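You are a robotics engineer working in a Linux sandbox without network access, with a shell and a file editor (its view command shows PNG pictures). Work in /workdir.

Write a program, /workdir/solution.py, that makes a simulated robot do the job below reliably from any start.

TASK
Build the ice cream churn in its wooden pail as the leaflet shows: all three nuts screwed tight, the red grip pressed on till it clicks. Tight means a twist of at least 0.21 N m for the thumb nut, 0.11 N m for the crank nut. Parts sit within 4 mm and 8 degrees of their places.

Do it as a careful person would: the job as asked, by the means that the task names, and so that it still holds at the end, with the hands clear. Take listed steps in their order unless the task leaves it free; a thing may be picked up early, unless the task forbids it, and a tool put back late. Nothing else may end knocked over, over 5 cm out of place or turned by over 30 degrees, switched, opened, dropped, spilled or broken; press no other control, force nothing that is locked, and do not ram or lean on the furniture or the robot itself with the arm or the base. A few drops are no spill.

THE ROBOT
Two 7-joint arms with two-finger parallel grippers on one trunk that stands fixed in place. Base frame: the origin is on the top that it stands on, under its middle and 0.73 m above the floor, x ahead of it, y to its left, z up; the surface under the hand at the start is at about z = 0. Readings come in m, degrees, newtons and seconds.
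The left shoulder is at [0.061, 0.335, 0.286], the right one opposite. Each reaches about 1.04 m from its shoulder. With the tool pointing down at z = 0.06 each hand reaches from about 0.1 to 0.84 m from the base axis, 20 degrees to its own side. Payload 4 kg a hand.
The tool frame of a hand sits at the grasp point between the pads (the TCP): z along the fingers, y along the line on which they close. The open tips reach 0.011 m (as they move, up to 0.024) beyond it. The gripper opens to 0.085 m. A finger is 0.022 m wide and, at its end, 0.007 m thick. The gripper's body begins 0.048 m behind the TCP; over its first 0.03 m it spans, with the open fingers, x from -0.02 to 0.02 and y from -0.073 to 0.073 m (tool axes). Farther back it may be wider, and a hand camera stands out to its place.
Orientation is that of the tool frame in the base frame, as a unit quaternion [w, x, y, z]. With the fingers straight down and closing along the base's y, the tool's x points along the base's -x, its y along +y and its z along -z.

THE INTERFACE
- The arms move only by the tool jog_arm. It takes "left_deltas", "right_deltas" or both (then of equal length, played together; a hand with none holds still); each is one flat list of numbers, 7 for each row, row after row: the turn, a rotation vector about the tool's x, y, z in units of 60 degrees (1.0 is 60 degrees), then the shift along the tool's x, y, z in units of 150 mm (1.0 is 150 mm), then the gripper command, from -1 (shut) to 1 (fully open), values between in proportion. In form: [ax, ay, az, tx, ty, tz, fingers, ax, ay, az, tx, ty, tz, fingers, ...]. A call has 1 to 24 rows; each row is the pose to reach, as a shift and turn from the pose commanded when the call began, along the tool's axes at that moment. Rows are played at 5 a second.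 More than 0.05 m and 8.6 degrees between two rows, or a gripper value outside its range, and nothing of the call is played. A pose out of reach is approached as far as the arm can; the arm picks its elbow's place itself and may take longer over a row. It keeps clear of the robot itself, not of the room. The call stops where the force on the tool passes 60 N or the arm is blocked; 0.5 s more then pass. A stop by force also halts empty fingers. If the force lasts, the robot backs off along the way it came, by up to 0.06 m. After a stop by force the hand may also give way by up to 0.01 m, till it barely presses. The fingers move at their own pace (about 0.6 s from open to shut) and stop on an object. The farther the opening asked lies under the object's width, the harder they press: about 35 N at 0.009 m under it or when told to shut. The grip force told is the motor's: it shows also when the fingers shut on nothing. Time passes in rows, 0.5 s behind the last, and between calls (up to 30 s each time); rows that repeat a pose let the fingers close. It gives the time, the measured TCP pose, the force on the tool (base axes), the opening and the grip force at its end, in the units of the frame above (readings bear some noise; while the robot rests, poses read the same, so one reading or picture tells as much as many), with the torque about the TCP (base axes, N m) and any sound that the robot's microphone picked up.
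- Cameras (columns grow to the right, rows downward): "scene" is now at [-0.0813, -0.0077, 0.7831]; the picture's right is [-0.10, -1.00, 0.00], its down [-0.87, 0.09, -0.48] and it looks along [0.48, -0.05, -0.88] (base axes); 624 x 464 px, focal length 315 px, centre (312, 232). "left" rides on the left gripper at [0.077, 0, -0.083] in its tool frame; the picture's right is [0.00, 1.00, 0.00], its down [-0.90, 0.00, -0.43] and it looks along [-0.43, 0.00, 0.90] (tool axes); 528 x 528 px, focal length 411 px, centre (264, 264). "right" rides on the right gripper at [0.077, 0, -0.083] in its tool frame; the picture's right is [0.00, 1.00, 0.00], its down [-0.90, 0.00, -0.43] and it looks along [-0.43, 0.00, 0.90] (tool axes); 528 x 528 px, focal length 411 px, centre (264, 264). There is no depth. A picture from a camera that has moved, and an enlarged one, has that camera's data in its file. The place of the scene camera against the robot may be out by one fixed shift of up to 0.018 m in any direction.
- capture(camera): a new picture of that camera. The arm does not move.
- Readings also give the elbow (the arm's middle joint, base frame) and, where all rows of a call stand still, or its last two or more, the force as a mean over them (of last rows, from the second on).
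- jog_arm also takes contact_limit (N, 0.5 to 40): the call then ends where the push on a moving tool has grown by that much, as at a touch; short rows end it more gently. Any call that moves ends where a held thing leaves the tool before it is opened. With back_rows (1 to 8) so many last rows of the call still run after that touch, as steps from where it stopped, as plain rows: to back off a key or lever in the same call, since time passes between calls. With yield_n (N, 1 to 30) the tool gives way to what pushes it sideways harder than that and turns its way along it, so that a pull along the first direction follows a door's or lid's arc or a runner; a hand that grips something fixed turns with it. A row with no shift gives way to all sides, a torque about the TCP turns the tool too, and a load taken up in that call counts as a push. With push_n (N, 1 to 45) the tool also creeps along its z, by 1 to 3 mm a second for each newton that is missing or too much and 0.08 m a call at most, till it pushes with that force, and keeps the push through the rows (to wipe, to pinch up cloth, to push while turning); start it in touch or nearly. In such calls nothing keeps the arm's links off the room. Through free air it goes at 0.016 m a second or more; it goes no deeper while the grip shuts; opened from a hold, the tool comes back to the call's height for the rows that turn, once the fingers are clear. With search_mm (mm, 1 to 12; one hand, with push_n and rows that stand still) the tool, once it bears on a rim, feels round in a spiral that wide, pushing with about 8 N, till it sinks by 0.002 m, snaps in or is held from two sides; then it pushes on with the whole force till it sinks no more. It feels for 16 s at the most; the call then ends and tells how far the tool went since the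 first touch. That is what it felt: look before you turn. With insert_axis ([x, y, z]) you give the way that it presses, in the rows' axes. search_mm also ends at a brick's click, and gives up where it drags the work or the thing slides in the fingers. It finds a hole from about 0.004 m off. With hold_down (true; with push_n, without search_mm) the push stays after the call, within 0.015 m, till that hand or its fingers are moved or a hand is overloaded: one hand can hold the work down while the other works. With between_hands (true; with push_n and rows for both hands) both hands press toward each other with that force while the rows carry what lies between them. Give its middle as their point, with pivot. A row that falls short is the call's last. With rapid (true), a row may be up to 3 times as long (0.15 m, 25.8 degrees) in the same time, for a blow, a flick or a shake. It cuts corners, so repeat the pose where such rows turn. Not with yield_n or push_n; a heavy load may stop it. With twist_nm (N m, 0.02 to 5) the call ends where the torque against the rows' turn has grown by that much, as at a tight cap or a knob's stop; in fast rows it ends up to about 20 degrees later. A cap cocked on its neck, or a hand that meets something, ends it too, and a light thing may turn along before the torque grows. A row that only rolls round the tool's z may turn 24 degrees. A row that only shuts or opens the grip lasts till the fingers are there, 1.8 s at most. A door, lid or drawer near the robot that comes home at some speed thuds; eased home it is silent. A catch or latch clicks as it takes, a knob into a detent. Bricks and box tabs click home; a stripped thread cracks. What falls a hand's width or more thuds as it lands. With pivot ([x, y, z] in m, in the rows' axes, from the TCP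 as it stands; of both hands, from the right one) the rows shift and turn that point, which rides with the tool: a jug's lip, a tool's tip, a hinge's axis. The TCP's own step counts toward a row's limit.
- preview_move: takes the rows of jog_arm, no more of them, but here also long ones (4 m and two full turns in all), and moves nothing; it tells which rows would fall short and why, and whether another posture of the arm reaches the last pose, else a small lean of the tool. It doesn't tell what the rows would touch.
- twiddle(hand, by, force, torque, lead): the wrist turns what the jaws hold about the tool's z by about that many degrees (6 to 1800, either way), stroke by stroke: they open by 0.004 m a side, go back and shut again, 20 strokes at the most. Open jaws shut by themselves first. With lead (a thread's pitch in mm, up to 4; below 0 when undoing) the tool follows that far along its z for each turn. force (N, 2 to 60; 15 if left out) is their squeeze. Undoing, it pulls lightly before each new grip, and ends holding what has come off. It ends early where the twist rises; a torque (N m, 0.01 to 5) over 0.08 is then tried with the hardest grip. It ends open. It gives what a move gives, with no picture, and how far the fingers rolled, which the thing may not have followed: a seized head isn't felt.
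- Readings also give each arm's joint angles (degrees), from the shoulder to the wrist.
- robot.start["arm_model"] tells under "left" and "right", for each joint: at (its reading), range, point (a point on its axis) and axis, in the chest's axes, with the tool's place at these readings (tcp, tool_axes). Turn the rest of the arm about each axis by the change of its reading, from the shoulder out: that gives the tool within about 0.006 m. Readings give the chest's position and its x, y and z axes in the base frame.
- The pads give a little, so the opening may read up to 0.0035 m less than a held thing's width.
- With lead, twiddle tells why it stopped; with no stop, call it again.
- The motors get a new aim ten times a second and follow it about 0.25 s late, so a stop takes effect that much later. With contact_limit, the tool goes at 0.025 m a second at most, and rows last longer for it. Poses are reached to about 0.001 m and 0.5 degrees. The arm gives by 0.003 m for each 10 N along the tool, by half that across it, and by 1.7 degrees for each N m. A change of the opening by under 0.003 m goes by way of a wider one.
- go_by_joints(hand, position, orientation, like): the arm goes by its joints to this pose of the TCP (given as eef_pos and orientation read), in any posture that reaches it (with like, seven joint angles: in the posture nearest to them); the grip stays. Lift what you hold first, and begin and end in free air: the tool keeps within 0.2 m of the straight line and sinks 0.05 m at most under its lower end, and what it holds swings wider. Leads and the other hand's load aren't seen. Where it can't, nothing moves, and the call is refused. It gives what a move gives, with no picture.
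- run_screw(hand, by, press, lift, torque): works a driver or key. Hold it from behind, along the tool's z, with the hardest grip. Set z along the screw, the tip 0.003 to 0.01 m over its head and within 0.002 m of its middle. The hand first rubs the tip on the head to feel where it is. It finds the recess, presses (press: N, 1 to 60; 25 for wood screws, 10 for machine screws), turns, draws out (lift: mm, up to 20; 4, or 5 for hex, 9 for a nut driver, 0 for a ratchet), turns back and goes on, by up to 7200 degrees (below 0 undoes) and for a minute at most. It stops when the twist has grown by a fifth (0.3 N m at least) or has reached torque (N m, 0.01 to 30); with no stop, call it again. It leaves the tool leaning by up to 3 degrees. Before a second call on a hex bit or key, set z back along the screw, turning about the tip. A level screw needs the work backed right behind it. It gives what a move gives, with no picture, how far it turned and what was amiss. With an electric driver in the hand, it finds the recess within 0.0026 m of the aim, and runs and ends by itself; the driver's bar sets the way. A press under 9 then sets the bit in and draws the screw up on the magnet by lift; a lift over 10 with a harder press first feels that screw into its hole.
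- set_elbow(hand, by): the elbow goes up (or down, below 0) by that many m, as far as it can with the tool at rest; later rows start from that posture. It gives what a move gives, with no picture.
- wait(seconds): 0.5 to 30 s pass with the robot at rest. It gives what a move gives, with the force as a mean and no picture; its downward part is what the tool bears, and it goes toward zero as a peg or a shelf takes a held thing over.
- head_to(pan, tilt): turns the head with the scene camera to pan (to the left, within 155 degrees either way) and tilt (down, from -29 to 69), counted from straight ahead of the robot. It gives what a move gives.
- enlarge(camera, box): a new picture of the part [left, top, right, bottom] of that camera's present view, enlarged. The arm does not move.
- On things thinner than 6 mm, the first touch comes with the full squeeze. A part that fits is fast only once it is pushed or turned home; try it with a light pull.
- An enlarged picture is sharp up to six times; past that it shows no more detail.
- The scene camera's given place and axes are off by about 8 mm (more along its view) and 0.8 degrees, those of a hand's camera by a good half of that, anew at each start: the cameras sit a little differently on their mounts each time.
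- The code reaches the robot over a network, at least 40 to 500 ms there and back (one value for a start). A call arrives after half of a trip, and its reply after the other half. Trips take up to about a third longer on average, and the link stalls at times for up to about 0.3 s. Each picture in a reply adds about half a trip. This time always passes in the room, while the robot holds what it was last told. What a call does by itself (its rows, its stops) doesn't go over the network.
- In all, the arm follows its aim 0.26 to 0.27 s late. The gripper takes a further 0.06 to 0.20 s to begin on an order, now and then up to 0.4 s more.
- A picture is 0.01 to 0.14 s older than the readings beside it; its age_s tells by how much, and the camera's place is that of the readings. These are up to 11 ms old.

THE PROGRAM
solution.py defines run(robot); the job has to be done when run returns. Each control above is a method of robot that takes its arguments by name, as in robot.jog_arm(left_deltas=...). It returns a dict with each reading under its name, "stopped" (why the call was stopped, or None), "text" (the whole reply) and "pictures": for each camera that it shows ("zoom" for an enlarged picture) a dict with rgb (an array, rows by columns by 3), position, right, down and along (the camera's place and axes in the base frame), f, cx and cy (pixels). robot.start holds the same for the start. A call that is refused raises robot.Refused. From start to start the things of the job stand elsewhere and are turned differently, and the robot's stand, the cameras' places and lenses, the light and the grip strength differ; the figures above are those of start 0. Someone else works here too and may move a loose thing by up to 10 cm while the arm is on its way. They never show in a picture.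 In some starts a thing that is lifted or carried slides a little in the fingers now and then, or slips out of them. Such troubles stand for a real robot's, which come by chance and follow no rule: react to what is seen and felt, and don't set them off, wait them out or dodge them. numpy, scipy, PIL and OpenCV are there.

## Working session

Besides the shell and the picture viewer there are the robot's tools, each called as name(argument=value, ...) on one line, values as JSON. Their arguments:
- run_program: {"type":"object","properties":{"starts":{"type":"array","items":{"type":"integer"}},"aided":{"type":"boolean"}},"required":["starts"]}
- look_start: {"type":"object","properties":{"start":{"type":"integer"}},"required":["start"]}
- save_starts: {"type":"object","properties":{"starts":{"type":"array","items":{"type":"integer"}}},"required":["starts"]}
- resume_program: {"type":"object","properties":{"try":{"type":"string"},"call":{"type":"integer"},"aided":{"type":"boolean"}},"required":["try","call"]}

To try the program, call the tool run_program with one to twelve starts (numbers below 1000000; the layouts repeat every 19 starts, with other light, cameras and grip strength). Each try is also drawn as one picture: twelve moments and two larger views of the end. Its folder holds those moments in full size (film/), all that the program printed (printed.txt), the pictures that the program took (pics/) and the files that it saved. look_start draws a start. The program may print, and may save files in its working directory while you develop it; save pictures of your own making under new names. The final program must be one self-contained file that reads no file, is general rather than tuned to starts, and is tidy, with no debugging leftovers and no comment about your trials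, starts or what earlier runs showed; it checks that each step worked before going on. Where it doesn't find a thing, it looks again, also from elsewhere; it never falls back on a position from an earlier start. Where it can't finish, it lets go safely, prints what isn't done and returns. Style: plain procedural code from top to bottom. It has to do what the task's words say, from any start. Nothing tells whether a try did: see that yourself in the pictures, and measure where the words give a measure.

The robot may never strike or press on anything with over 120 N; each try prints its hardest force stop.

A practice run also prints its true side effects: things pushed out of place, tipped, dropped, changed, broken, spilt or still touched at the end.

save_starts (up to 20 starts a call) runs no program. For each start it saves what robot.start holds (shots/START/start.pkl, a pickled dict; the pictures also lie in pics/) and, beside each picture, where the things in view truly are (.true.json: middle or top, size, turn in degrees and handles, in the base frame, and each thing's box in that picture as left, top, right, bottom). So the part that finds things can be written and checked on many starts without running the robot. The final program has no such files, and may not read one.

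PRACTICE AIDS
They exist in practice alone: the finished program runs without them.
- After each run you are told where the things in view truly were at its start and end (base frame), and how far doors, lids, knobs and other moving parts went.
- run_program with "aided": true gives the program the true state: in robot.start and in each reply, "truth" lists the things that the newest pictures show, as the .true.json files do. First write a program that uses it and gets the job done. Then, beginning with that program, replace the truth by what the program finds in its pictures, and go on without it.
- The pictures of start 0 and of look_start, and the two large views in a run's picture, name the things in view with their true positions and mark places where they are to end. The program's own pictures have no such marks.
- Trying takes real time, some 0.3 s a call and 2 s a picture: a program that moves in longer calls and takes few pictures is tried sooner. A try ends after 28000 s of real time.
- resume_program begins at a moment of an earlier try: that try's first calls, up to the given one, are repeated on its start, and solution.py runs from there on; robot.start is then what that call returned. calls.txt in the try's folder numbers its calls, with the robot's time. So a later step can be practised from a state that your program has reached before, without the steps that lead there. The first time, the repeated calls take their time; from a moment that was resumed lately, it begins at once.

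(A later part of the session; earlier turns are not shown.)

```bash
cd /workdir; sed -n 338,350p src/j_build.py; cat src/g_search.py
```

```text
        aside = (things(CENTRED_BY.get(kind, seat.base))[0]["T"] - base["T"])[:3, 3] * (1, 1, 0)
        way = [target(seat.last + 0.004), shifted(target(seat.last + 0.001), aside)] if aside.any() else []
        if kind == "dasher":
            way = [P @ inverse(part["in_hand"]) for P in way_into_can(raised(goal(), seat.first))]
        T = shifted(target(at["stop"]), aside)
        lower(hand, [target(height), *way, raised(T, 0 if at["stop"] else -0.002)])
        check_hold(hand)
        if norm(plan["grasp"].hold[:2, 3]) > 0.03 and kind == "crank":
            fit_in_hand(hand, take_close(hand, outline_of(part, goal())), True)
            T = shifted(target(at["stop"]), aside)
        if (tool(hand) - T)[2, 3] > seat.last / 2 and (attempt >= 2 or kind == "grip"):
            jog(hand, [], rest=2, push_n=6, search_mm=3, insert_axis=(-tool(hand)[2, :3]).tolist())
            rig["aim"][hand] = None
# ---------------------------------------------------------------- finding things in pictures
# Colours are (hue, its tolerance, least and most saturation, least and most brightness) against the table's grey.

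CELL = 0.0015
WOOD, GREEN, BRASS = (29, 8, 0.25, 1, 0.85, 9), (137, 11, 0.15, 1, 0.25, 9), (58, 22, 0.12, 1, 0.55, 9)
COLOURS = {
    "pail": (29, 8, 0.25, 1, 0.3, 9), "holder": WOOD, "rack": WOOD, "bridge": GREEN, "crank": GREEN, "thumb nut": BRASS, "bush": BRASS,
    "slat": (21, 7, 0.45, 1, 0.3, 9), "pack": (215, 14, 0.25, 1, 0.25, 9), "mould": (93, 14, 0.3, 1, 0.2, 9),
    "grip": (0, 12, 0.3, 1, 0.25, 9), "crank nut": (0, 180, 0, 0.3, 0, 0.68), "can": (0, 180, 0, 0.16, 0.25, 9),
    "lid": (0, 180, 0, 0.16, 1, 9), "dasher": (0, 180, 0, 0.16, 0.8, 9), "table": (0, 180, 0, 0.1, 0.35, 9),
    "cap": (0, 180, 0, 0.25, 1.1, 9)}
SYMMETRY = {"pail": 180, "pack": 180, "dasher": 180, "holder": 180, "slat": 180, "bridge": 180, "rack": 180, "crank": 360}
PARTS = {"pail": 1, "pack": 6, "can": 1, "dasher": 1, "slat": 2, "lid": 1, "bridge": 1, "thumb nut": 2, "bush": 1,
         "crank": 1, "crank nut": 1, "grip": 1}
HOLDER_SLOTS = (pose((0, -0.02, 0.008)), pose((0, 0.02, 0.008)))
COUNTS = dict(PARTS, holder=1, rack=1, mould=6)
NEIGHBOURS = ("rack", "mould")
SLOTS_IN = {"slat": ("holder", "dasher"), "bush": ("bridge",)}


def learn_grey(views, places):
    """Takes the usual colour at these places on the table as the camera's grey."""
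    seen = [sample(view["rgb"], project(view, places[unhidden(view, places, ())])[0]) for view in views]
    rig["grey"][views[0]["camera"]] = np.median(np.vstack(seen), axis=0)


def colour_mask(view, kind):
    if "hsv" not in view["cache"]:
        balanced = cv2.GaussianBlur(view["rgb"].astype(np.float32), (0, 0), 0.6) / rig["grey"][view["camera"]]
        view["cache"]["hsv"] = cv2.cvtColor(balanced.astype(np.float32), cv2.COLOR_RGB2HSV)
    h, s, v = cv2.split(view["cache"]["hsv"])
    hue, tolerance, s0, s1, v0, v1 = COLOURS[kind]
    mask = (np.abs(wrap(h - hue)) <= tolerance) & (s >= s0) & (s <= s1) & (v >= v0) & (v <= v1)
    if COLOURS[kind] is BRASS:
        mask |= (view["rgb"][..., :2] > 240).all(-1) & (v > 1.15)
    return mask.astype(np.float32)


def open_mask(view, others=()):
    """1 where the picture shows the room; 0 at its border, on the fingers and on these things."""
    mask = np.pad(np.ones(np.array(view["rgb"].shape[:2]) - 8, np.float32), 4)
    for solids, T, margin in [(*finger, 12) for finger in view["fingers"]] + [(t["solids"], t["T"], 2) for t in others]:
        for solid in solids:
            pixels, depth = project(view, apply(T, corners_of(solid)))
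            if (depth > 0.01).any():
                outline = cv2.convexHull(np.clip(pixels[depth > 0.01], -2e4, 2e4).astype(np.int32))
                cv2.polylines(cv2.fillConvexPoly(mask, outline, 0), [outline], True, 0, margin)
    return mask


def laid_flat(views, area, height, layer_of):
    """The mean over the views of a layer made from each, as if all they show lay at this height."""
    low, high = area
    size = tuple(np.ceil((high - low) / CELL).astype(int))
    total, count = 0.0, np.full(size[::-1] + (1,), 1e-3, np.float32)
    for view in views:
        K = np.array([[view["f"], 0, view["centre"][0]], [0, view["f"], view["centre"][1]], [0, 0, 1]])
        H = K @ inverse(view["pose"])[:3] @ [[CELL, 0, low[0]], [0, CELL, low[1]], [0, 0, height], [0, 0, 1]]

        def flat(image):
            return cv2.warpPerspective(image, H, size, flags=cv2.WARP_INVERSE_MAP | cv2.INTER_LINEAR)

        weight = flat(view["open"])[..., None]
        total = total + weight * layer_of(view, flat, (view["pose"][2, 3] - height) / view["f"])
        count += weight
    return total / count


def edge_layer(view, flat, pixel_size):
    """The direction of the edges as a doubled angle, near length 1 where they are clear."""
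    image = flat(smooth(view, 0.6 * CELL / pixel_size)[0])
    gx, gy = cv2.Sobel(image, -1, 1, 0, scale=1 / 8), cv2.Sobel(image, -1, 0, 1, scale=1 / 8)
    xx, yy, xy = (cv2.transform(product, np.ones((1, 3))) for product in (gx * gx, gy * gy, gx * gy))
    return np.dstack([yy - xx, -2 * xy]) / (xx + yy + 0.025 ** 2)[..., None]


@functools.cache
def inner_points(kind):
    """Points well inside the shape."""
    skin = skin_of(SHAPES[kind], 0.02)
    points = np.random.default_rng(0).uniform(skin.min(0), skin.max(0), (20000, 3))
    return points[distance_to(SHAPES[kind], points) < -0.0012][:300]


def candidates(kind, rest, views, area, cache, count):
    """The poses at which the colour and the edges seen from above fit the kind best."""
    solids, low = SHAPES[kind], area[0]
    inner = apply(rest, inner_points(kind))
    level = np.median(inner[:, 2])
    inner = inner[np.argsort(np.abs(inner[:, 2] - level))[:40], :2]
    colour = laid_flat(views, area, level, lambda view, flat, _: flat(colour_mask(view, kind))[..., None])[..., 0]
    eye = apply(inverse(rest), 9 * UP)
    points, tangents = edges_of(solids, eye, 0.002)
    keep = ~hidden_by(solids, points + 0.0005 * eye / 9, eye, 0.0002)
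    points, tangents = apply(rest, points), tangents @ rest[:3, :3].T
    keep &= np.abs(tangents[:, 2]) < 0.5
    points, tangents = (a[keep][::1 + keep.sum() // 90] for a in (points, tangents))
    heights = np.round(points[:, 2] / 0.004) * 0.004
    period = SYMMETRY.get(kind, 1) if tilt_of(rest) % 179 < 1 else 360
    yaws = np.arange(0, period, np.clip(np.degrees(0.004 / norm(points[:, :2]).max()), 2.5, 10))
    turns = [about("z", yaw)[:2, :2] for yaw in yaws]
    ring = np.vstack([inner @ R.T for R in turns] + [-inner]) / CELL
    kernel = np.histogram2d(ring[:, 1], ring[:, 0], 181, [[-90.5, 90.5]] * 2)[0].astype(np.float32)
    likely = cv2.filter2D(colour, -1, kernel / kernel.sum(), borderType=cv2.BORDER_CONSTANT)[::2, ::2]
    cells = np.argwhere(likely > max(0.45 * likely.max(), 0.03))[:, ::-1] * 2
    if not len(cells):
        return []

    places = cells @ (1, colour.shape[1])

    def summed(layer, offsets, weights):
        flat, steps = layer.reshape(colour.size, -1), np.round(offsets / CELL).astype(int) @ (1, colour.shape[1])
        return sum(flat.take(places + step, axis=0, mode="clip") @ weight for step, weight in zip(steps, np.float32(weights)))

    scores = np.zeros((len(yaws), len(cells)), np.float32)
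    for height in np.unique(heights):
        if height not in cache:
            cache[height] = np.float16(cv2.GaussianBlur(laid_flat(views, area, height, edge_layer), (0, 0), 0.8))
        layer = np.float32(cache[height])
        for k, R in enumerate(turns):
            along = tangents[heights == height, :2] @ R.T
            doubled = np.c_[along[:, 0] ** 2 - along[:, 1] ** 2, 2 * along[:, 0] * along[:, 1]]
            scores[k] += summed(layer, points[heights == height, :2] @ R.T, doubled / len(points))
    for k, R in enumerate(turns):
        scores[k] *= summed(colour, inner @ R.T, np.full((len(inner), 1), 1 / len(inner)))
    best, found = scores.max(0), []
    while len(found) < count and best.max() > 0.03:
        k = best.argmax()
        found.append((best[k], pose((*(low + cells[k] * CELL), 0), yaws[scores[:, k].argmax()]) @ rest))
        best[norm(cells - cells[k]) * CELL < 0.02] = 0
    return found


def colour_share(kind, points, views, blockers):
    """The share of the points that have the kind's colour, and in how many views a point is seen."""
    shares = []
    for view in views:
        seen = points[unhidden(view, points, blockers)]
        shares += list(sample(colour_mask(view, kind), project(view, seen)[0])) if len(seen) else []
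    return (float(np.mean(shares)) if shares else 0.0), len(shares) / len(points)


def edges_agree(view, T, points, tangents, reach):
    """From 0 to 1 for each edge point: whether the picture has a clear edge there that runs the same way."""
    pixels, normals, size = edge_normals(view, T, points, tangents)
    span = max(reach / np.median(size), 1.5)
    offset, strength = find_edges(view, pixels, normals, span)
    image, at = smooth(view, max(span / 6, 0.4 * view["zoom"], 0.7))[0], pixels + offset[:, None] * normals
    across, along = (norm(sample(image, at + way) - sample(image, at - way)) for way in (normals, normals[:, ::-1] * (1, -1)))
    return np.minimum(strength / CLEAR_EDGE, 1) * np.exp(-2 * (offset / span) ** 2) * (along < 0.25 * across)


def best_turn(kind, solids, views, T, blockers, reach, trust=0.0):
    """T turned about its own z to where the pictures have the edges and the colour of these solids of the kind.

    Another turn than T's own has to do better by the share trust.
    """
    yaws, scores = np.arange(0, SYMMETRY[kind], 3), []
    inner = inner_points(kind)[distance_to(solids, inner_points(kind)) < 0]
    for yaw in yaws:
        turned, hits = T @ pose(yaw=yaw), [np.zeros(20)]
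        for view in views:
            points, tangents = visible_edges(view, solids, turned, blockers, reach)
            hits += [edges_agree(view, turned, points, tangents, reach)] if len(points) else []
        colour = 1 if kind == "dasher" else colour_share(kind, apply(turned, inner), views, blockers)[0]
        scores.append(np.concatenate(hits).mean() * (0.1 + colour) * (1 + trust * (yaw == 0)))
    TEST['turns'] = np.c_[yaws, scores]  #DBG
    return T @ pose(yaw=yaws[np.argmax(scores)])


def agreement(kind, T, views, blockers):
    """How closely the edges in the views follow those of the kind at T: about 0.6 or more if they are its own."""
    seen = [(view, *visible_edges(view, SHAPES[kind], T, blockers, 0.003)) for view in views]
    return np.concatenate([[0]] + [edges_agree(view, T, *edges, 0.0015) for view, *edges in seen if len(edges[0])]).mean()


def overlaps(kind, T, others):
    body, others = apply(T, inner_points(kind)), [t for t in others if t["kind"] not in SLOTS_IN.get(kind, ())]
    return any((distance_to(t["solids"], apply(inverse(t["T"]), body)) < 0).mean() > 0.15 for t in others)


def fit_level(thing, views, T, reaches, spacing=0.002):
    """Fits the thing's place and yaw, starting from T. Returns the pose and its support."""
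    spins = thing["kind"] in SYMMETRY or tilt_of(T) % 175 > 5
    free = (2 * reaches[0], 2 * reaches[0], 0, 0, 0, spins * 2 * reaches[0] / thing["size"])
    return fit(views, thing["solids"], T, free, reaches, blockers_but(thing), spacing, pose(apply(T, thing["middle"])))


def fit_freely(thing, views, T, reaches, spacing=0.002):
    free = (2 * reaches[0],) * 3 + (2 * reaches[0] / thing["size"],) * 3
    return fit(views, thing["solids"], T, free, reaches, blockers_but(thing), spacing, pose(apply(T, thing["middle"])))


def area_round(views, centre, radius):
    """The square to search; it also marks in each view what the known things leave open."""
    for view in views:
        view["open"] = open_mask(view, [t for t in standing() if t["kind"] != "wall"])
    return np.array([centre[:2] - radius, centre[:2] + radius])


def upright_ones(kind, views, area, cache):
    """The poses, each with a merit, in which the views show a thing of this kind upright on the work table."""
    blockers, found = blockers_but(), []
    for _, T in candidates(kind, np.eye(4), views, area, cache, COUNTS[kind] + 2):
        if overlaps(kind, T, standing()):
            continue
        if kind == "pail":
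            T = fit(views, PAIL[:3], T, (0.02, 0.02, 0, 0, 0, 0), (0.005, 0.003), blockers, 0.005)[0]
            T = best_turn(kind, PAIL[3:], views, T, blockers + [(PAIL[:1], T)], 0.004)
        T, support = fit_level(new_thing(kind, T), views, T, (0.005, 0.003, 0.002), 0.003)
        colour, seen = colour_share(kind, apply(T, inner_points(kind)[:80]), views, blockers)
        with_it = blockers + [(SHAPES[kind], T)]
        if kind == "holder":
            colour = max(colour_share("slat", apply(T @ slot, inner_points("slat")[:40]), views, with_it)[0]
                         for slot in HOLDER_SLOTS)
        around = lattice(T[:3, 3], 0.05 + norm(inner_points(kind)[:, :2]).max(), 0.02, 0)
        table = colour_share("table", around, views, with_it)[0]
        TEST.setdefault('props', []).append((kind, T, _, support, colour, seen, table))  #DBG
        agree = agreement(kind, T, views, blockers)
        least = (0.62, 0.2, 0.3, 0.4, 0.3) if kind in NEIGHBOURS else (0.77, 0.6 if kind == "lid" else 0.33, 0.9, 0.5, 0.5)
        if (np.array([support, agree, seen, colour, table]) > least).all():
            found.append((support + agree + table / 2, kind, T))
    return found


def find(kinds, views, centre, radius):
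    """Adds to the known things those of these kinds that the views show upright near the centre."""
    area, cache = area_round(views, centre, radius), {}
    found = [entry for kind in kinds if len(things(kind)) < COUNTS[kind]
             for entry in upright_ones(kind, views, area, cache)]
    for _, kind, T in sorted(found, key=lambda entry: -entry[0]):
        if len(things(kind)) < COUNTS[kind] and not overlaps(kind, T, standing()):
            world["things"].append(new_thing(kind, T, "loose" if kind in PARTS else "fixed"))


def find_all(views, centre, radius):
    small = ("holder", "crank", "thumb nut", "bush", "crank nut", "grip")
    for kinds in (("pail", "can", "lid", "bridge"), ("pack", "dasher", "holder") + NEIGHBOURS, small):
        find(kinds, views, centre, radius)
    for holder in things("holder") if not things("slat") else ():
        world["things"] += [dict(new_thing("slat", holder["T"] @ slot), on=holder) for slot in HOLDER_SLOTS]


# ---------------------------------------------------------------- finding a part that lies anyhow


@functools.cache
def rests_of(kind):
    """The poses in which the kind lies still on a table, the upright one first."""
    faces = ConvexHull(np.vstack([corners_of(s) for s in SHAPES[kind]])).equations
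    middle, rests = inner_points(kind).mean(0) * (kind == "crank", 0, 1), {}
    for down, height in [(-UP, middle[2])] + sorted(zip(faces[:, :3], -faces @ np.r_[middle, 1]), key=lambda f: f[1]):
        foot, (x, y, z) = middle + height * down, down
        side = down if kind == "crank" else (x * x, x * y, z) if kind in SYMMETRY else (z,)
        if (faces @ np.r_[foot, 1]).max() < 1e-5:
            spin = pose(yaw=bearing(down) if abs(z) < 0.999 else 0)
            rest = pose(pitch=np.degrees(np.arccos(np.clip(-z, -1, 1)))) @ inverse(spin) @ pose(-foot)
            rests.setdefault(tuple(np.round(np.array(side) * 5) + 0.0), rest if kind in SYMMETRY else rest @ spin)
    return list(rests.values())


def colour_volume(kind, views, low, high, step):
    """For a grid of places: above 0 where the views show the kind's colour and no known thing accounts for it."""
    alike = [t for t in standing() if COLOURS.get(t["kind"]) == COLOURS[kind] or t["kind"] == "leaflet"]
    masks = [colour_mask(view, kind) for view in views]
    pictures = [mask * open_mask(view, alike) - 2 * (1 - mask) * open_mask(view) for view, mask in zip(views, masks)]
    blockers = [(t["solids"], t["T"]) for t in standing()
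                if norm(np.clip(middle_of(t), low, high) - middle_of(t)) < t["size"] + 0.1]
    grid = np.stack(np.meshgrid(*(np.arange(a, b, step) for a, b in zip(low, high)), indexing="ij"), -1)
    volume = []
    for places in np.array_split(grid.reshape(-1, 3), 1 + grid.size // 400000):
        shown = [project(view, places) for view in views]
        votes = np.array([sample(picture, pixels) * in_frame(view, pixels) * (depth > 0.02)
                          for view, picture, (pixels, depth) in zip(views, pictures, shown)])
        likely = (votes > 0.5).any(0)
        seen = np.array([unhidden(view, places[likely], blockers) for view in views])
        volume.append(np.full(len(places), -1.0))
        volume[-1][likely] = np.maximum((votes[:, likely] * seen).sum(0) / (seen.sum(0) + 1), -1)
    return np.concatenate(volume).reshape(grid.shape[:3])


def poses_by_colour(part, views, centre, radius):
    """Various poses in which the part fills the largest patch of its colour that the views agree on."""
    kind, size, dice = part["kind"], part["size"], rig["dice"]
    low, step = np.r_[centre[:2] - radius, 0.002], 0.006
    volume = colour_volume(kind, views, low, np.r_[centre[:2] + radius, 0.25], step)
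    volume = gaussian_filter(np.maximum(volume - 0.55, 0), size / 3 / step, mode="constant")
    if volume.max() <= 0:
        return []
    spot = low + step * np.array(np.unravel_index(volume.argmax(), volume.shape))
    low, step = np.maximum(spot - 1.5 * size - 0.01, (-9, -9, 0)), size / 16
    volume = colour_volume(kind, views, low, spot + 1.5 * size + 0.01, step)
    volume = gaussian_filter(np.pad(volume, 1, constant_values=-1), 0.7)
    inner, count = inner_points(kind)[:70] - part["middle"], 1200
    turns, middles, scores = Rotation.random(count, 0), np.tile(spot, (count, 1)), np.full(count, -9.0)
    for stride in np.geomspace(0.5, 0.04, 50):
        new_turns = Rotation.from_rotvec(dice.normal(0, 0.6 * stride, (count, 3))) * turns
        new_middles = middles + dice.normal(0, 0.4 * stride * size, (count, 3))
        cells = (inner @ new_turns.as_matrix().transpose(0, 2, 1) + new_middles[:, None] - low) / step + 1.5
        new_scores = volume[tuple(np.clip(cells.astype(int), 0, np.array(volume.shape) - 1).T)].mean(0)
        better = new_scores > scores
        turns = Rotation.from_quat(np.where(better[:, None], new_turns.as_quat(), turns.as_quat()))
        middles[better], scores[better] = new_middles[better], new_scores[better]
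    poses, marks = [], []
    for k in np.argsort(-scores)[:400]:
        T = twist(np.r_[middles[k], turns[k].as_rotvec()]) @ pose(-part["middle"])
        mark = np.r_[middles[k] / size, T[:3, 2], np.outer(T[:3, 0], T[:3, 0]).ravel() * (kind in SYMMETRY)]
        if len(poses) < 14 and all(norm(mark - old) > 0.3 for old in marks):
            poses.append(T)
            marks.append(mark)
    return poses


def judged(part, views, T, fitting):
    """Fits the part from the pose T. Returns a score up to 1, lower where nothing shows the part, and the pose."""
    kind = part["kind"]
    T, support = fitting(part, views, T, (0.006, 0.003, 0.002, 0.0012), max(0.002, part["size"] / 20))
    if apply(T, part["skin"])[:, 2].min() < -0.003 or overlaps(kind, T, standing()):
        return 0.0, T
    colour, seen = colour_share(kind, apply(T, inner_points(kind)[:80]), views, blockers_but())
    support = 0.65 * support + 0.5 * min(agreement(kind, T, views, blockers_but()), 0.7)
    score = support * min(1, 0.15 + 1.5 * colour) * min(1, 0.4 + seen) - 0.05 * (fitting is fit_freely)
    if kind == "pack":
        cap = colour_share("cap", apply(T, lattice((0, 0), 0.004, 0.004, 0.093)), views, blockers_but())
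        score -= 0.2 * (1 - cap[0]) * min(1, cap[1]) + 0.2 * (tilt_of(T) > 135)
    TEST.setdefault('props', []).append((round(score, 2), fitting.__name__, show(T), round(support, 2), round(colour, 2), round(seen, 2)))  #DBG
    return score, T


def best_pose(kind, views, centre, radius, places, hints=()):
    """The pose that best suits the views: on the table, in or over one of the places, or wherever its colour is.

    Returns a score up to 1 and the pose.
    """
    part, dice = new_thing(kind, np.eye(4)), rig["dice"]
    area, cache = area_round(views, centre, radius), {}
    places = [T for T in places if norm(T[:2, 3] - centre[:2]) < radius + part["size"]]
    level = [T for rest in rests_of(kind) for _, T in candidates(kind, rest, views, area, cache, 2)] + places
    found = [judged(part, views, T, fit_level) for T in level] + [(0.0, None)]
    score, T = max(found, key=lambda entry: entry[0])
    if score > 0.3:
        rests = [shifted(rest, (apply(T, part["middle"]) - apply(rest, part["middle"])) * (1, 1, 0))
                 for rest in rests_of(kind) if 5 < tilt_of(rest) < 175 and part["size"] < 0.03]
        turned = [spun(part, T, 180)] + [spun(part, rest, yaw) for rest in rests for yaw in range(0, 360, 30)]
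        found += [judged(part, views, T, fit_level) for T in turned]
    if max(score for score, _ in found) > 0.9:
        return max(found, key=lambda entry: entry[0])

    def jiggled(T, size):
        middle = pose(part["middle"])
        return T @ middle @ twist(dice.normal(0, (size,) * 3 + (min(size / part["size"], 0.2),) * 3)) @ inverse(middle)

    free = [jiggled(raised(T, height), 0.004) for T in places for height in np.linspace(0, SEATS[kind].first, 24 // len(places))]
    free += poses_by_colour(part, views, centre, radius) if COLOURS[kind][1] < 180 or kind == "crank nut" else []
    found += [judged(part, views, T, fit_freely) for T in free + list(hints)]
    for k in range(36):
        found.sort(key=lambda entry: -entry[0])
        score, T = found[k % 3 * (len(found) > 3)]
        if 0.3 < score < 0.88:
            flip = pose(part["middle"], roll=180 * (k % 4 == 0)) @ pose(-part["middle"])
            found.append(judged(part, views, jiggled(T @ flip, 0.004), fit_freely))
    return max(found, key=lambda entry: entry[0])
```

```bash
cd /workdir; cat src/h_survey.py src/f_move.py src/z_run.py
```

```text
# ---------------------------------------------------------------- looking over the table


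def lattice(centre, radius, step, height=0.015):
    line = np.arange(-radius, radius + step, step)
    offsets = np.array([(x, y, 0) for x in line for y in line if np.hypot(x, y) <= radius])
    return offsets + (centre[0], centre[1], height)


def blockers_but(*but):
    """What may hide a thing: the other things and the robot's fixed parts."""
    others = standing(*but) + [t for t in things(state="held") if not any(t is b for b in but)]
    return [(t["solids"], t["T"]) for t in others] + [(fixed_robot(), np.eye(4))]


def in_sight(view, cells, blockers=()):
    return unhidden(view, cells, blockers) & (norm(cells - view["pose"][:3, 3]) < 0.72)


def go_to_look(hand, cells, need, centre, radius, height=0.33, roll=None):
    """Goes to a pose over the centre, with the wrist near this roll, from which many of the needed cells show."""
    dice, here, options = rig["dice"], reading(hand, "joint angles"), []
    for _ in range(400 if roll is None else 1500):
        spot = pose((*centre[:2], height + 0.07 * dice.random()), 360 * dice.random())
        T = pose(apply(spot, (radius * dice.random() ** 0.5, 0, 0)), 360 * dice.random(), dice.uniform(-10, 35))
        T = T @ POINTING_DOWN
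        q = joints_for(hand, T)
        if q is not None and joint_room(hand, q) > 12 and (roll is None or abs(q[6] - roll) < 20):
            options.append((T, q, 1 / (1 + np.abs(q - here).max() / 400)))
    options.sort(key=lambda o: -o[2] * need @ in_sight(eye_of(hand, o[0]), cells))
    far_arm = balls_of(other(hand), reading(other(hand), "joint angles"))
    options = [(T, q, ease) for T, q, ease in options[:80]
               if min(arm_room(hand, q, FULL_GAP), between(balls_of(hand, q), far_arm)) > 0.04][:40]
    options.sort(key=lambda o: -o[2] * need @ in_sight(eye_of(hand, o[0], gap_of(hand)), cells, blockers_but()))
    for patience, count in ((0, 12), (5, 12), (150, 3)):
        for T, _, _ in options[:count]:
            if hand_room(T, FULL_GAP, standing(), 0.04) >= 0.04 and route_to(hand, T, 0, patience):
                return travel(hand, T)
    raise Trouble(f"the {hand} hand has no place to look from")


def cover(hand, centre, radius, reach, count, views=(), rolls=None):
    """New pictures of the table round the centre, most of all where the given views show little of it."""
    cells, new = lattice(centre, radius, radius / 12), []
    blockers = blockers_but()
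    free = np.min([distance_to(solids, apply(inverse(T), cells)) for solids, T in blockers], axis=0) > 0.005
    cells = cells[free & (cells[:, 0] > -0.08)]
    times = sum((in_sight(view, cells, blockers) for view in views), np.zeros(len(cells)))
    for roll in rolls or [None] * count:
        go_to_look(hand, cells, 0.3 ** times, centre, reach, roll=roll)
        new.append(take(hand))
        times += in_sight(new[-1], cells, blockers)
    return new


def round_of_rolls(hand, *rolls):
    """The rolls, beginning on the side where the wrist is now."""
    return rolls if reading(hand, "joint angles")[6] < 0 else rolls[::-1]


def matched_rays(views):
    """Pairs of views with the rays, in each camera's own axes, to spots that both show."""
    sift, pairs = cv2.SIFT_create(2500, contrastThreshold=0.02), []
    for view in views:
        if "spots" not in view["cache"]:
            grey = cv2.normalize(cv2.cvtColor(view["rgb"], cv2.COLOR_RGB2GRAY), None, 0, 255, cv2.NORM_MINMAX)
            spots, marks = sift.detectAndCompute(grey, open_mask(view).astype(np.uint8))
            pixels = np.array([spot.pt for spot in spots]).reshape(-1, 2) - 0.25
            view["cache"]["spots"] = rays_of(dict(view, pose=np.eye(4)), pixels), marks
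    for a, b in itertools.combinations([view for view in views if len(view["cache"]["spots"][0]) > 10], 2):
        (rays_a, marks_a), (rays_b, marks_b) = a["cache"]["spots"], b["cache"]["spots"]
        good = [(m.queryIdx, m.trainIdx) for m, n in cv2.BFMatcher().knnMatch(marks_a, marks_b, 2)
                if m.distance < 0.75 * n.distance]
        if len(good) >= 5:
            pairs.append((a, b, rays_a[np.array(good)[:, 0]], rays_b[np.array(good)[:, 1]]))
    return pairs


def set_mount(hand, mount, views):
    rig["mount"][hand] = mount
    for view in views:
        view["pose"] = view["given"] @ rig["mount"][view["camera"]]


def calibrate_on_spots(hand, views):
    """Finds how the hand's camera sits on its mount, so that rays to the same spot meet. Returns the spots."""
    pairs = matched_rays(views)

    def meet(x):
        out = []
        for a, b, rays_a, rays_b in pairs:
            A, B = (view["given"] @ twist(x) if view["camera"] == hand else view["pose"] for view in (a, b))
            u, v, step = rays_a @ A[:3, :3].T, rays_b @ B[:3, :3].T, B[:3, 3] - A[:3, 3]
            across = np.cross(u, v)
            depth = (np.cross(step, v) * across).sum(1) / norm(across) ** 2
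            out.append(np.c_[across @ step / norm(across), norm(across), depth, A[:3, 3] + u * depth[:, None]])
        return np.vstack(out)

    x, usual = np.zeros(6), np.array([0.005] * 3 + [0.008] * 3)
    for bound in (0.025, 0.005, 0.002, 0.001):
        miss, angle, depth, _, _, z = meet(x).T if pairs else np.zeros((6, 0))
        keep = (np.abs(miss) < bound) & (angle > 0.1) & (depth > 0.1) & (z > -0.05) & (z < 0.3)
        if keep.sum() < 20:
            return np.zeros((0, 3))
        x = least_squares(lambda y: np.r_[meet(y)[keep, 0] / bound * 4, y / usual], x, loss="cauchy", x_scale=usual).x
    set_mount(hand, twist(x), views)
    say("mount", hand, (x[:3] * 1e3).round(2), np.degrees(x[3:]).round(3), keep.sum(), np.median(abs(miss[keep])).round(5))  #DBG
    return meet(x)[keep, 3:]


def calibrate_on_things(hand, views, doubt):
    """Settles the camera's mount together with the places of the things, which may be off by doubt, on their edges."""
    marks = [t for t in standing() if t["kind"] in PARTS and t["kind"] not in ("pack", "slat")]
    spread = np.array([0.002] * 3 + [0.004] * 3 + [doubt, doubt, 7 * doubt] * len(marks))
    seen = [(k, view, *visible_edges(view, t["solids"], t["T"], blockers_but(t), 0.003))
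            for k, t in enumerate(marks) for view in views]
    seen, moved = [entry for entry in seen if len(entry[2]) >= 10], np.zeros(len(spread))
    for reach in (0.004, 0.003, 0.002, 0.002, 0.001, 0.001, 0.001) if seen else ():
        slopes, misses = [], []
        for k, view, points, tangents in seen:
            T = marks[k]["T"]
            miss, across = edge_misses(view, T, points, tangents, reach)
            rows = np.zeros((len(points), len(spread)))
            rows[:, :6] = -slopes_in(view["pose"], apply(T, points), across)
            rows[:, 6 + 3 * k:9 + 3 * k] = slopes_in(pose(T[:3, 3]), apply(T, points), across)[:, [0, 1, 5]]
            slopes.append(rows)
            misses.append(miss)
        change, support = robust_step(np.vstack(slopes), np.vstack(misses), spread, moved)
        moved += change
        set_mount(hand, rig["mount"][hand] @ twist(change[:6]), views)
        for thing, (dx, dy, turn) in zip(marks, change[6:].reshape(-1, 3)):
            place = thing["T"][:3, 3]
            thing["T"] = pose(place + (dx, dy, 0), np.degrees(turn)) @ shifted(thing["T"], -place)
    say("mount change", hand, (moved[:3] * 1e3).round(2), np.degrees(moved[3:6]).round(3), len(seen), round(support, 2))  #DBG


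def find_leaflets(spots):
    """Leaflets are flat sheets of spots that lean back by 30 degrees; the wall is close behind them."""
    found, spots = [], spots[spots[:, 2] > 0.02]
    for thing in standing():
        spots = spots[distance_to(thing["solids"], apply(inverse(thing["T"]), spots)) > 0.012]
    spots = spots[np.unique(np.round(spots / 0.008), axis=0, return_index=True)[1]]
    while len(spots) > 25:
        best = np.zeros(len(spots), bool), 0
        for yaw in np.arange(-100, 100, 0.5):
            depth = spots @ about("z", yaw)[:, 0] - spots[:, 2] * np.tan(np.radians(30))
            counts, bounds = np.histogram(depth, np.arange(0, 2, 0.003))
            on = np.abs(depth - bounds[np.argmax(counts[1:] + counts[:-1]) + 1]) < 0.004
            best = max(best, (on, yaw), key=lambda b: b[0].sum())
        on, yaw = best
        local = spots @ about("z", yaw)
        along = np.sort(local[on, 1])
        along = max(np.split(along, np.flatnonzero(np.diff(along) > 0.04) + 1), key=len)
        if len(along) < 25 or np.ptp(along) < 0.06 or np.ptp(local[on, 2]) < 0.08:
            break
        foot = np.median(local[on, 0] - local[on, 2] * np.tan(np.radians(30)))
        T = pose(yaw=yaw) @ pose((foot, (along[0] + along[-1]) / 2, 0))
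        sheet = [box(5, 0, 10, 1000 * (np.ptp(along) + 2 * np.clip(0.405 - np.ptp(along), 0, 0.025)), 0, 300)]
        found += [new_thing("leaflet", T @ pose(pitch=30), "fixed", sheet),
                  new_thing("wall", T, "fixed", [box(415, 0, 500, 3000 if not found else 400, -100, 1500)])]
        spots = spots[distance_to(sheet, apply(inverse(T @ pose(pitch=30)), spots)) > 0.02]
        say("leaflet", T[:2, 3], yaw, np.ptp(along).round(3), len(along))  #DBG
    return found


def make_way(hand, postures):
    """Folds the other arm away, unless it is well clear of this one in all these postures."""
    idle, busy = other(hand), np.vstack([balls_of(hand, q) for q in postures])
    parked = balls_of(idle, reading(idle, "joint angles"))
    now = between(parked, busy)
    if now > 0.13:
        return
    options, side = [], 1 if idle == "left" else -1
    for direction, radius in itertools.product(range(-60, 21 if idle == "left" else 141, 20), (FOLDED[0], 0.32)):
        T = folded_pose(idle, side * direction, radius)
        q = joints_for(idle, T)
        room = min(between(balls_of(idle, q), busy), 0.16) - (abs(direction) / 90 + 8 * (radius - FOLDED[0])) * 0.012
        if room > now and min(hand_room(T, FULL_GAP, standing(), 0.03), arm_room(idle, q, FULL_GAP)) >= 0.03:
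            options.append((room, T))
    if options and between(parked, balls_of(hand, reading(hand, "joint angles"))) < 0.13:
        withdraw(hand)
    for _, T in sorted(options, key=lambda o: -o[0])[:6]:
        if route_to(idle, T, 0):
            return travel(idle, T)


def withdraw(hand):
    """Lifts the hand clear of the work and folds the arm up over its own foot."""
    rise(hand, 0.36 - tool(hand)[2, 3])
    travel(hand, folded_pose(hand, np.clip(outward_at(tool(hand)[:3, 3], hand), -45, 45)))


def rise(hand, height):
    """Moves the hand straight up by that much, or as far as the arm goes."""
    T = aim_of(hand)
    for h in np.arange(height, 0.005, -0.02):
        q = joints_for(hand, raised(T, h))
        if q is not None and joint_room(hand, q) > 2:
            return jog(hand, [raised(T, h)])


def look_closely(hand, points, enlarged=True):
    """Three pictures of the points, with the wrist rolled far each way."""
    views, centre = [], points.mean(0)
    for roll in round_of_rolls(hand, -110, 0, 110):
        go_to_look(hand, points, np.ones(len(points)), centre, 0.22, max(0.24, centre[2] + 0.17), roll)
        margin = np.vstack([points + offset for offset in 0.025 * np.vstack([np.eye(3), -np.eye(3)])])
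        views.append(take_close(hand, margin) if enlarged else take(hand))
    return views


def survey():
    """Calibrates the right hand's camera and finds the parts and what stands near them."""
    hand = "right"
    head = camera_pose(rig["robot"].start["pictures"]["scene"])
    centre = (head[:3, 3] - head[:3, 2] * head[2, 3] / head[2, 2] + tool(hand)[:3, 3]) / 2
    rise(hand, 0.36 - tool(hand)[2, 3])
    withdraw("left")
    views = cover(hand, centre, 0.36, 0.13, 5, rolls=round_of_rolls(hand, -130, -65, 0, 65, 130))
    learn_grey(views, lattice(centre, 0.3, 0.03))
    for radius in (0.45, 0.6, 0.8):
        calibrate_on_spots(hand, views)
        find(["pail"], views, centre, radius)
        if things("pail"):
            break
        views += cover(hand, centre, radius, 0.13, 4, views)
    else:
        raise Trouble("the pail was not found")
    pail = things("pail")[0]
    centre = pail["T"][:3, 3]
    views += look_closely(hand, apply(pail["T"], pail["skin"][::20]), False)
    find_turn(pail, PAIL[3:], views[-3:])
    views += cover(hand, centre, 0.52, 0.3, 6, views)
    learn_grey(views, lattice(centre, 0.4, 0.03))
    spots = calibrate_on_spots(hand, views)
    find_all(views, centre, 0.56)
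    calibrate_on_things(hand, views, 0.003)
    world["things"] += find_leaflets(spots)
    world.update(views=views, field=np.array([t["T"][:2, 3] for t in world["things"] if t["kind"] in PARTS]))
    rig["calibrated"] = {hand}
    pail["state"] = "placed"
    keep_state("survey")  #DBG
    find_missing(views, centre, 0.6)
    for view in views:
        view.update(open=None, cache=dict(spots=view["cache"]["spots"]))


def missing_parts():
    return [kind for kind in PARTS if len(things(kind)) < PARTS[kind]]


# ---------------------------------------------------------------- keeping clear of things


def skin_of(solids, spacing=0.004):
    """Points along all edges of the solids, with further rings up the round ones."""
    whole = [dict(s, show="tbsh" if s.get("bore") else "tbs") for s in solids if s["z1"] > s["z0"]]
    rings = [dict(s, z1=z, show="t") for s in whole if s["kind"] == "drum" for z in np.arange(s["z0"], s["z1"], 0.012)[1:]]
    return edges_of(whole + rings, np.array([9.0, 0, 0]), spacing)[0]


def new_thing(kind, T, state="loose", solids=None):
    skin = skin_of(solids, 0.1) if solids else skin_of(SHAPES[kind])
    solids = solids or SHAPES[kind]
    middle = (skin.min(0) + skin.max(0)) / 2
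    return dict(kind=kind, T=T, state=state, on=None, solids=solids, skin=skin, middle=middle,
                size=norm(skin - middle).max())


def set_pose(thing, T):
    """Gives the thing a new pose, and takes along all that sits on it."""
    for rider in world["things"]:
        if rider["on"] is thing:
            set_pose(rider, T @ inverse(thing["T"]) @ rider["T"])
    thing["T"] = T


def spun(thing, T, yaw):
    """The pose T of the thing, turned about the upright through its middle."""
    middle = apply(T, thing["middle"])
    return pose(middle, yaw) @ shifted(T, -middle)


def things(kind=None, state=None):
    return [t for t in world["things"] if kind in (None, t["kind"]) and state in (None, t["state"])]


def middle_of(thing):
    return apply(thing["T"], thing["middle"])


def standing(*but):
    """All things that stand in a known place, but for those named."""
    return [t for t in world["things"] if t["state"] not in ("held", "lost") and not any(t is b for b in but)]


def hand_shape(gap):
    key = round(gap, 3)
    if key not in rig.setdefault("shapes", {}):
        solids = hand_solids(key)
        rig["shapes"][key] = solids, np.vstack([skin_of(solids[:4], 0.005), skin_of(solids[4:], 0.014)])
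    return rig["shapes"][key]


def room_of(solids, skin, T, others, limit):
    """How far a shape at T stays from the other things, up to limit."""
    points = apply(T, skin)
    low, high = points.min(0) - limit, points.max(0) + limit
    room, near = limit, [np.zeros((0, 3))]
    for thing in others:
        middle = middle_of(thing)
        if norm(np.clip(middle, low, high) - middle) < thing["size"]:
            close = points[norm(points - middle) < thing["size"] + limit]
            if len(close):
                room = min(room, distance_to(thing["solids"], apply(inverse(thing["T"]), close)).min())
                near.append(apply(thing["T"], thing["skin"]))
    near = np.vstack(near)
    near = near[((near > low) & (near < high)).all(1)]
    return min(room, distance_to(solids, apply(inverse(T), near)).min()) if len(near) else room


def hand_room(T, gap, others, limit=0.02):
    solids, skin = hand_shape(gap)
    return min(room_of(solids, skin, T, others, limit), apply(T, skin)[:, 2].min() + 0.004)


def balls_of(hand, q):
    """Balls (x, y, z, radius) that cover the arm with its hand."""
    grip = apply(forward(hand, q)[0], [(0, 0, -0.02), (0.02, 0, -0.09), (0.02, 0, -0.16)])
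    return np.vstack([arm_balls(hand, q), np.c_[grip, (0.06, 0.085, 0.075)]])


def between(a, b):
    return (norm(a[:, None, :3] - b[:, :3]) - a[:, 3:] - b[:, 3]).min()


def arm_room(hand, q, gap):
    """How far the arm and its hand stay from the robot's fixed parts and each other, and the arm from all things."""
    balls, T = arm_balls(hand, q), forward(hand, q)[0]
    skin = apply(T, hand_shape(gap)[1][::3])
    skin = np.c_[skin, np.zeros(len(skin))]
    whole = np.vstack([balls, skin])
    rooms = [between(whole, POLE), between(skin, balls[:7]), distance_to(column_of(hand), skin).min(),
             (distance_to(TRUNK + column_of(other(hand)), whole) - whole[:, 3]).min(), balls[2:, 2].min() - 0.06]
    rooms += [(distance_to(t["solids"], apply(inverse(t["T"]), balls[2:, :3])) - balls[2:, 3]).min()
              for t in standing() if t["size"] > 0.06]
    return min(rooms)


def posture_for(hand, poses, gap):
    """The easiest swivel of the elbow with which the arm takes all these poses, and its cost; or None."""
    for swivel in (0, -25, 25, -50, 50):
        qs = [joints_for(hand, T, swivel) for T in poses]
        if any(q is None for q in qs):
            return None
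        slack = min(joint_room(hand, q) for q in qs)
        if slack > 4 and np.ptp(qs, axis=0)[:6].max() < 90 and np.ptp(qs, axis=0)[6] < 200:
            room = min(arm_room(hand, q, gap) for q in qs)
            if room > 0.012:
                return swivel, abs(swivel) / 20 + max(0, 20 - slack) / 6 + max(0, 0.05 - room) * 60
    return None


# ---------------------------------------------------------------- going from place to place

FOLDED = (0.19, 0.44)


def rooms_at(hand, q):
    """The tool's place at these joint angles, and how far arm, hand and load then stay from all else."""
    held, others, T = rig["held"][hand], standing(), forward(hand, q)[0]
    gap, far_arm = max(gap_of(hand), rig["gap"][hand]), balls_of(other(hand), reading(other(hand), "joint angles"))
    rooms = [arm_room(hand, q, gap) + 0.008, hand_room(T, gap, others), between(balls_of(hand, q), far_arm) + 0.008]
    if held:
        at = T @ held["in_hand"]
        load = apply(at, held["skin"][::3])
        rooms += [room_of(held["solids"], held["skin"], at, others, 0.02), load[:, 2].min(),
                  distance_to(fixed_robot(), load).min()]
    return T[:3, 3], np.array(rooms)


def sweep_is_clear(hand, a, b, ends):
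    """Whether all stays clear while the joints run evenly from a to b. Near a tight end less room will do."""
    count = 2 + int(np.abs(b - a)[:6].max() / 2.5 + abs(b - a)[6] / 10)
    for k in sorted(range(1, count + 1), key=lambda k: -(k & -k)):
        place, rooms = rooms_at(hand, a + (b - a) * k / count)
        least = np.min([tight - 0.002 + 0.1 * norm(place - end) for end, tight in ends], axis=0)
        if (rooms < np.minimum(least, 0.015)).any():
            return False
    return True


def folded_pose(hand, direction, radius=FOLDED[0], height=FOLDED[1], roll=0.0):
    x, y, _ = rig["arm"][hand]["shoulder"]
    T = pose((x, y, height), direction) @ pose((radius, 0, 0))
    return T @ pose(yaw=180 + roll) @ POINTING_DOWN


def ways_off(hand, q):
    """Postures that lead away from q: straight up, then drawn in, then at random with growing strides."""
    T, dice = forward(hand, q)[0], rig["dice"]
    for height in (0.06, 0.14, 0.24):
        yield joints_for(hand, raised(T, height))
    for radius in (0.3, FOLDED[0]):
        yield joints_for(hand, folded_pose(hand, bearing(T[:3, 3] - rig["arm"][hand]["shoulder"]), radius))
    for stride in np.linspace(0.2, 1, 150):
        spread = stride * np.array([0.15, 0.15, 0.08, 0.4, 0.4, 1.0])
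        yield joints_for(hand, raised(shifted(twist(np.r_[0, 0, 0, dice.normal(0, spread[3:])]) @ shifted(T, -T[:3, 3]),
                                              T[:3, 3] + dice.normal(0, spread[:3])), 0.15 * stride))


def route_to(hand, T, swivel=0, patience=5):
    """Joint angles to pass through on a clear way to T, found by growing a tree of postures from each end."""
    here, goal = reading(hand, "joint angles"), joints_for(hand, T, swivel)
    if goal is None:
        return None
    ends, trees = [rooms_at(hand, here), rooms_at(hand, goal)], ([[here]], [[goal]])
    if sweep_is_clear(hand, here, goal, ends):
        return [here, goal]

    def join(tree, q):
        nearest = sorted(tree, key=lambda way: np.abs(way[-1] - q)[:6].max() + 20 * len(way))[:4]
        return next((way for way in nearest if sweep_is_clear(hand, way[-1], q, ends)), None)

    for pair in itertools.islice(zip(ways_off(hand, here), ways_off(hand, goal)), patience):
        for side, q in enumerate(pair):
            branch = q is not None and joint_room(hand, q) > 4 and join(trees[side], q)
            if branch:
                trees[side].append(branch + [q])
                rest = join(trees[1 - side], q)
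                if rest:
                    return (branch + [q] + rest[::-1])[::1 - 2 * side]
    return None


def turn_joints(hand, a, b, splits=3):
    """Runs the joints from a to b, in halves where that is far or the robot will not take it at once."""
    T = forward(hand, b)[0]
    x, y, z, w = Rotation.from_matrix(T[:3, :3]).as_quat()
    if np.abs(b - a)[:6].max() < 75:
        try:
            reply = call("go_by_joints", hand=hand, position=T[:3, 3].tolist(), orientation=[w, x, y, z], like=b.tolist())
        except Trouble:
            if not splits:
                raise
            splits -= 1
        else:
            rig["aim"][hand] = T
            if np.abs(reading(hand, "joint angles") - b).max() > 8: say("leg", hand, b.round(), reading(hand, "joint angles").round())  #DBG
            if reply["stopped"]:
                raise Trouble(f"the {hand} arm was stopped on its way: {reply['stopped']}")
            return
    turn_joints(hand, a, (a + b) / 2, splits)
    turn_joints(hand, (a + b) / 2, b, splits)


def travel(hand, T, swivel=0):
    """Takes the hand through free air to T and leaves the arm in its usual posture."""
    stops = route_to(hand, T, swivel, 150)
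    if stops is None:
        raise Trouble(f"no clear way for the {hand} hand")
    for a, b in zip(stops, stops[1:]):
        turn_joints(hand, a, b)


# ---------------------------------------------------------------- the job


def next_step():
    """The first step of the leaflet that is not done yet, and what it is done to; None at the end."""
    if not things("pail")[0].get("done"):
        return place_pail,
    for kind in list(PARTS)[1:]:
        if things(kind, "loose"):
            return seat, kind
        for nut in things(kind) if kind in NUTS else ():
            if not nut.get("done"):
                return screw, nut
        if kind == "crank nut" and not things("crank")[0].get("done"):
            return align_crank,
    return None if world["clicked"] else (press_grip,)


def seat(kind):
    if kind == "slat":
        offer_slot()
    if kind == "crank":
        look_at_drive()
    seat_next(kind)


def free_hands():
    """Puts back what a hand still holds, and notes where a part that has slipped out was last seen."""
    for hand in HANDS:
        part = rig["held"][hand]
        if part and holds(hand):
            put_down(hand, *part["origin"])
        elif part:
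            world["last seen"] = apply(tool(hand) @ part["in_hand"], part["middle"])
            forget(part)
            rig["held"][hand] = None
        rise(hand, 0.3 - tool(hand)[2, 3])


def build():
    """Works through the steps. After a trouble it frees the hands and takes stock before it goes on."""
    in_order, best, setbacks = not missing_parts(), 0, 0
    in_order &= not any(rig["held"].values())  #DBG
    while True:
        try:
            if not in_order:
                free_hands()
                take_stock(world.get("last seen", things("pail")[0]["T"][:3, 3]) * (1, 1, 0))
                world.pop("last seen", None)
                in_order = True
            step = next_step()
            if step is None:
                return
            keep_state(step[0].__name__)  #DBG
            step[0](*step[1:])
        except Trouble as trouble:
            say("TROUBLE", trouble)  #DBG
            keep_state("trouble")  #DBG
            in_order = False
            if str(trouble).startswith("not found"): raise  #DBG
            if setbacks >= 5 or rig["now"]["time"] > 3000: raise  #DBG
            if setbacks >= 12:
                raise
        progress = len(things(state="placed")) + sum(bool(t.get("done")) for t in things())
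        best, setbacks = max(best, progress), 0 if progress > best else setbacks + 1
        if setbacks >= 9: raise Trouble("no progress")  #DBG
        if setbacks > 20:
            raise Trouble("the work does not get on")


def left_to_do():
    steps = [f"{kind} not in place" for kind in PARTS if len(things(kind, "placed")) < PARTS[kind]]
    steps += [f"{kind} not tight" for kind in NUTS if sum(bool(t.get("done")) for t in things(kind)) < PARTS[kind]]
    return steps + ([] if world["clicked"] else ["grip not pressed on"])


def clear_hands():
    """Sets down what the hands hold and takes them up, away from the work."""
    try:
        free_hands()
        for hand in HANDS:
            rise(hand, 0.36 - tool(hand)[2, 3])
    except Trouble as trouble:
        print("The hands are not clear:", trouble)


def run(robot):
    connect(robot)
    try:
        survey()
        build()
        print("The churn is built.")
    except Trouble as trouble:
        print(f"Not finished ({trouble}):", ", ".join(left_to_do()))
    clear_hands()
    say("END")  #DBG
```

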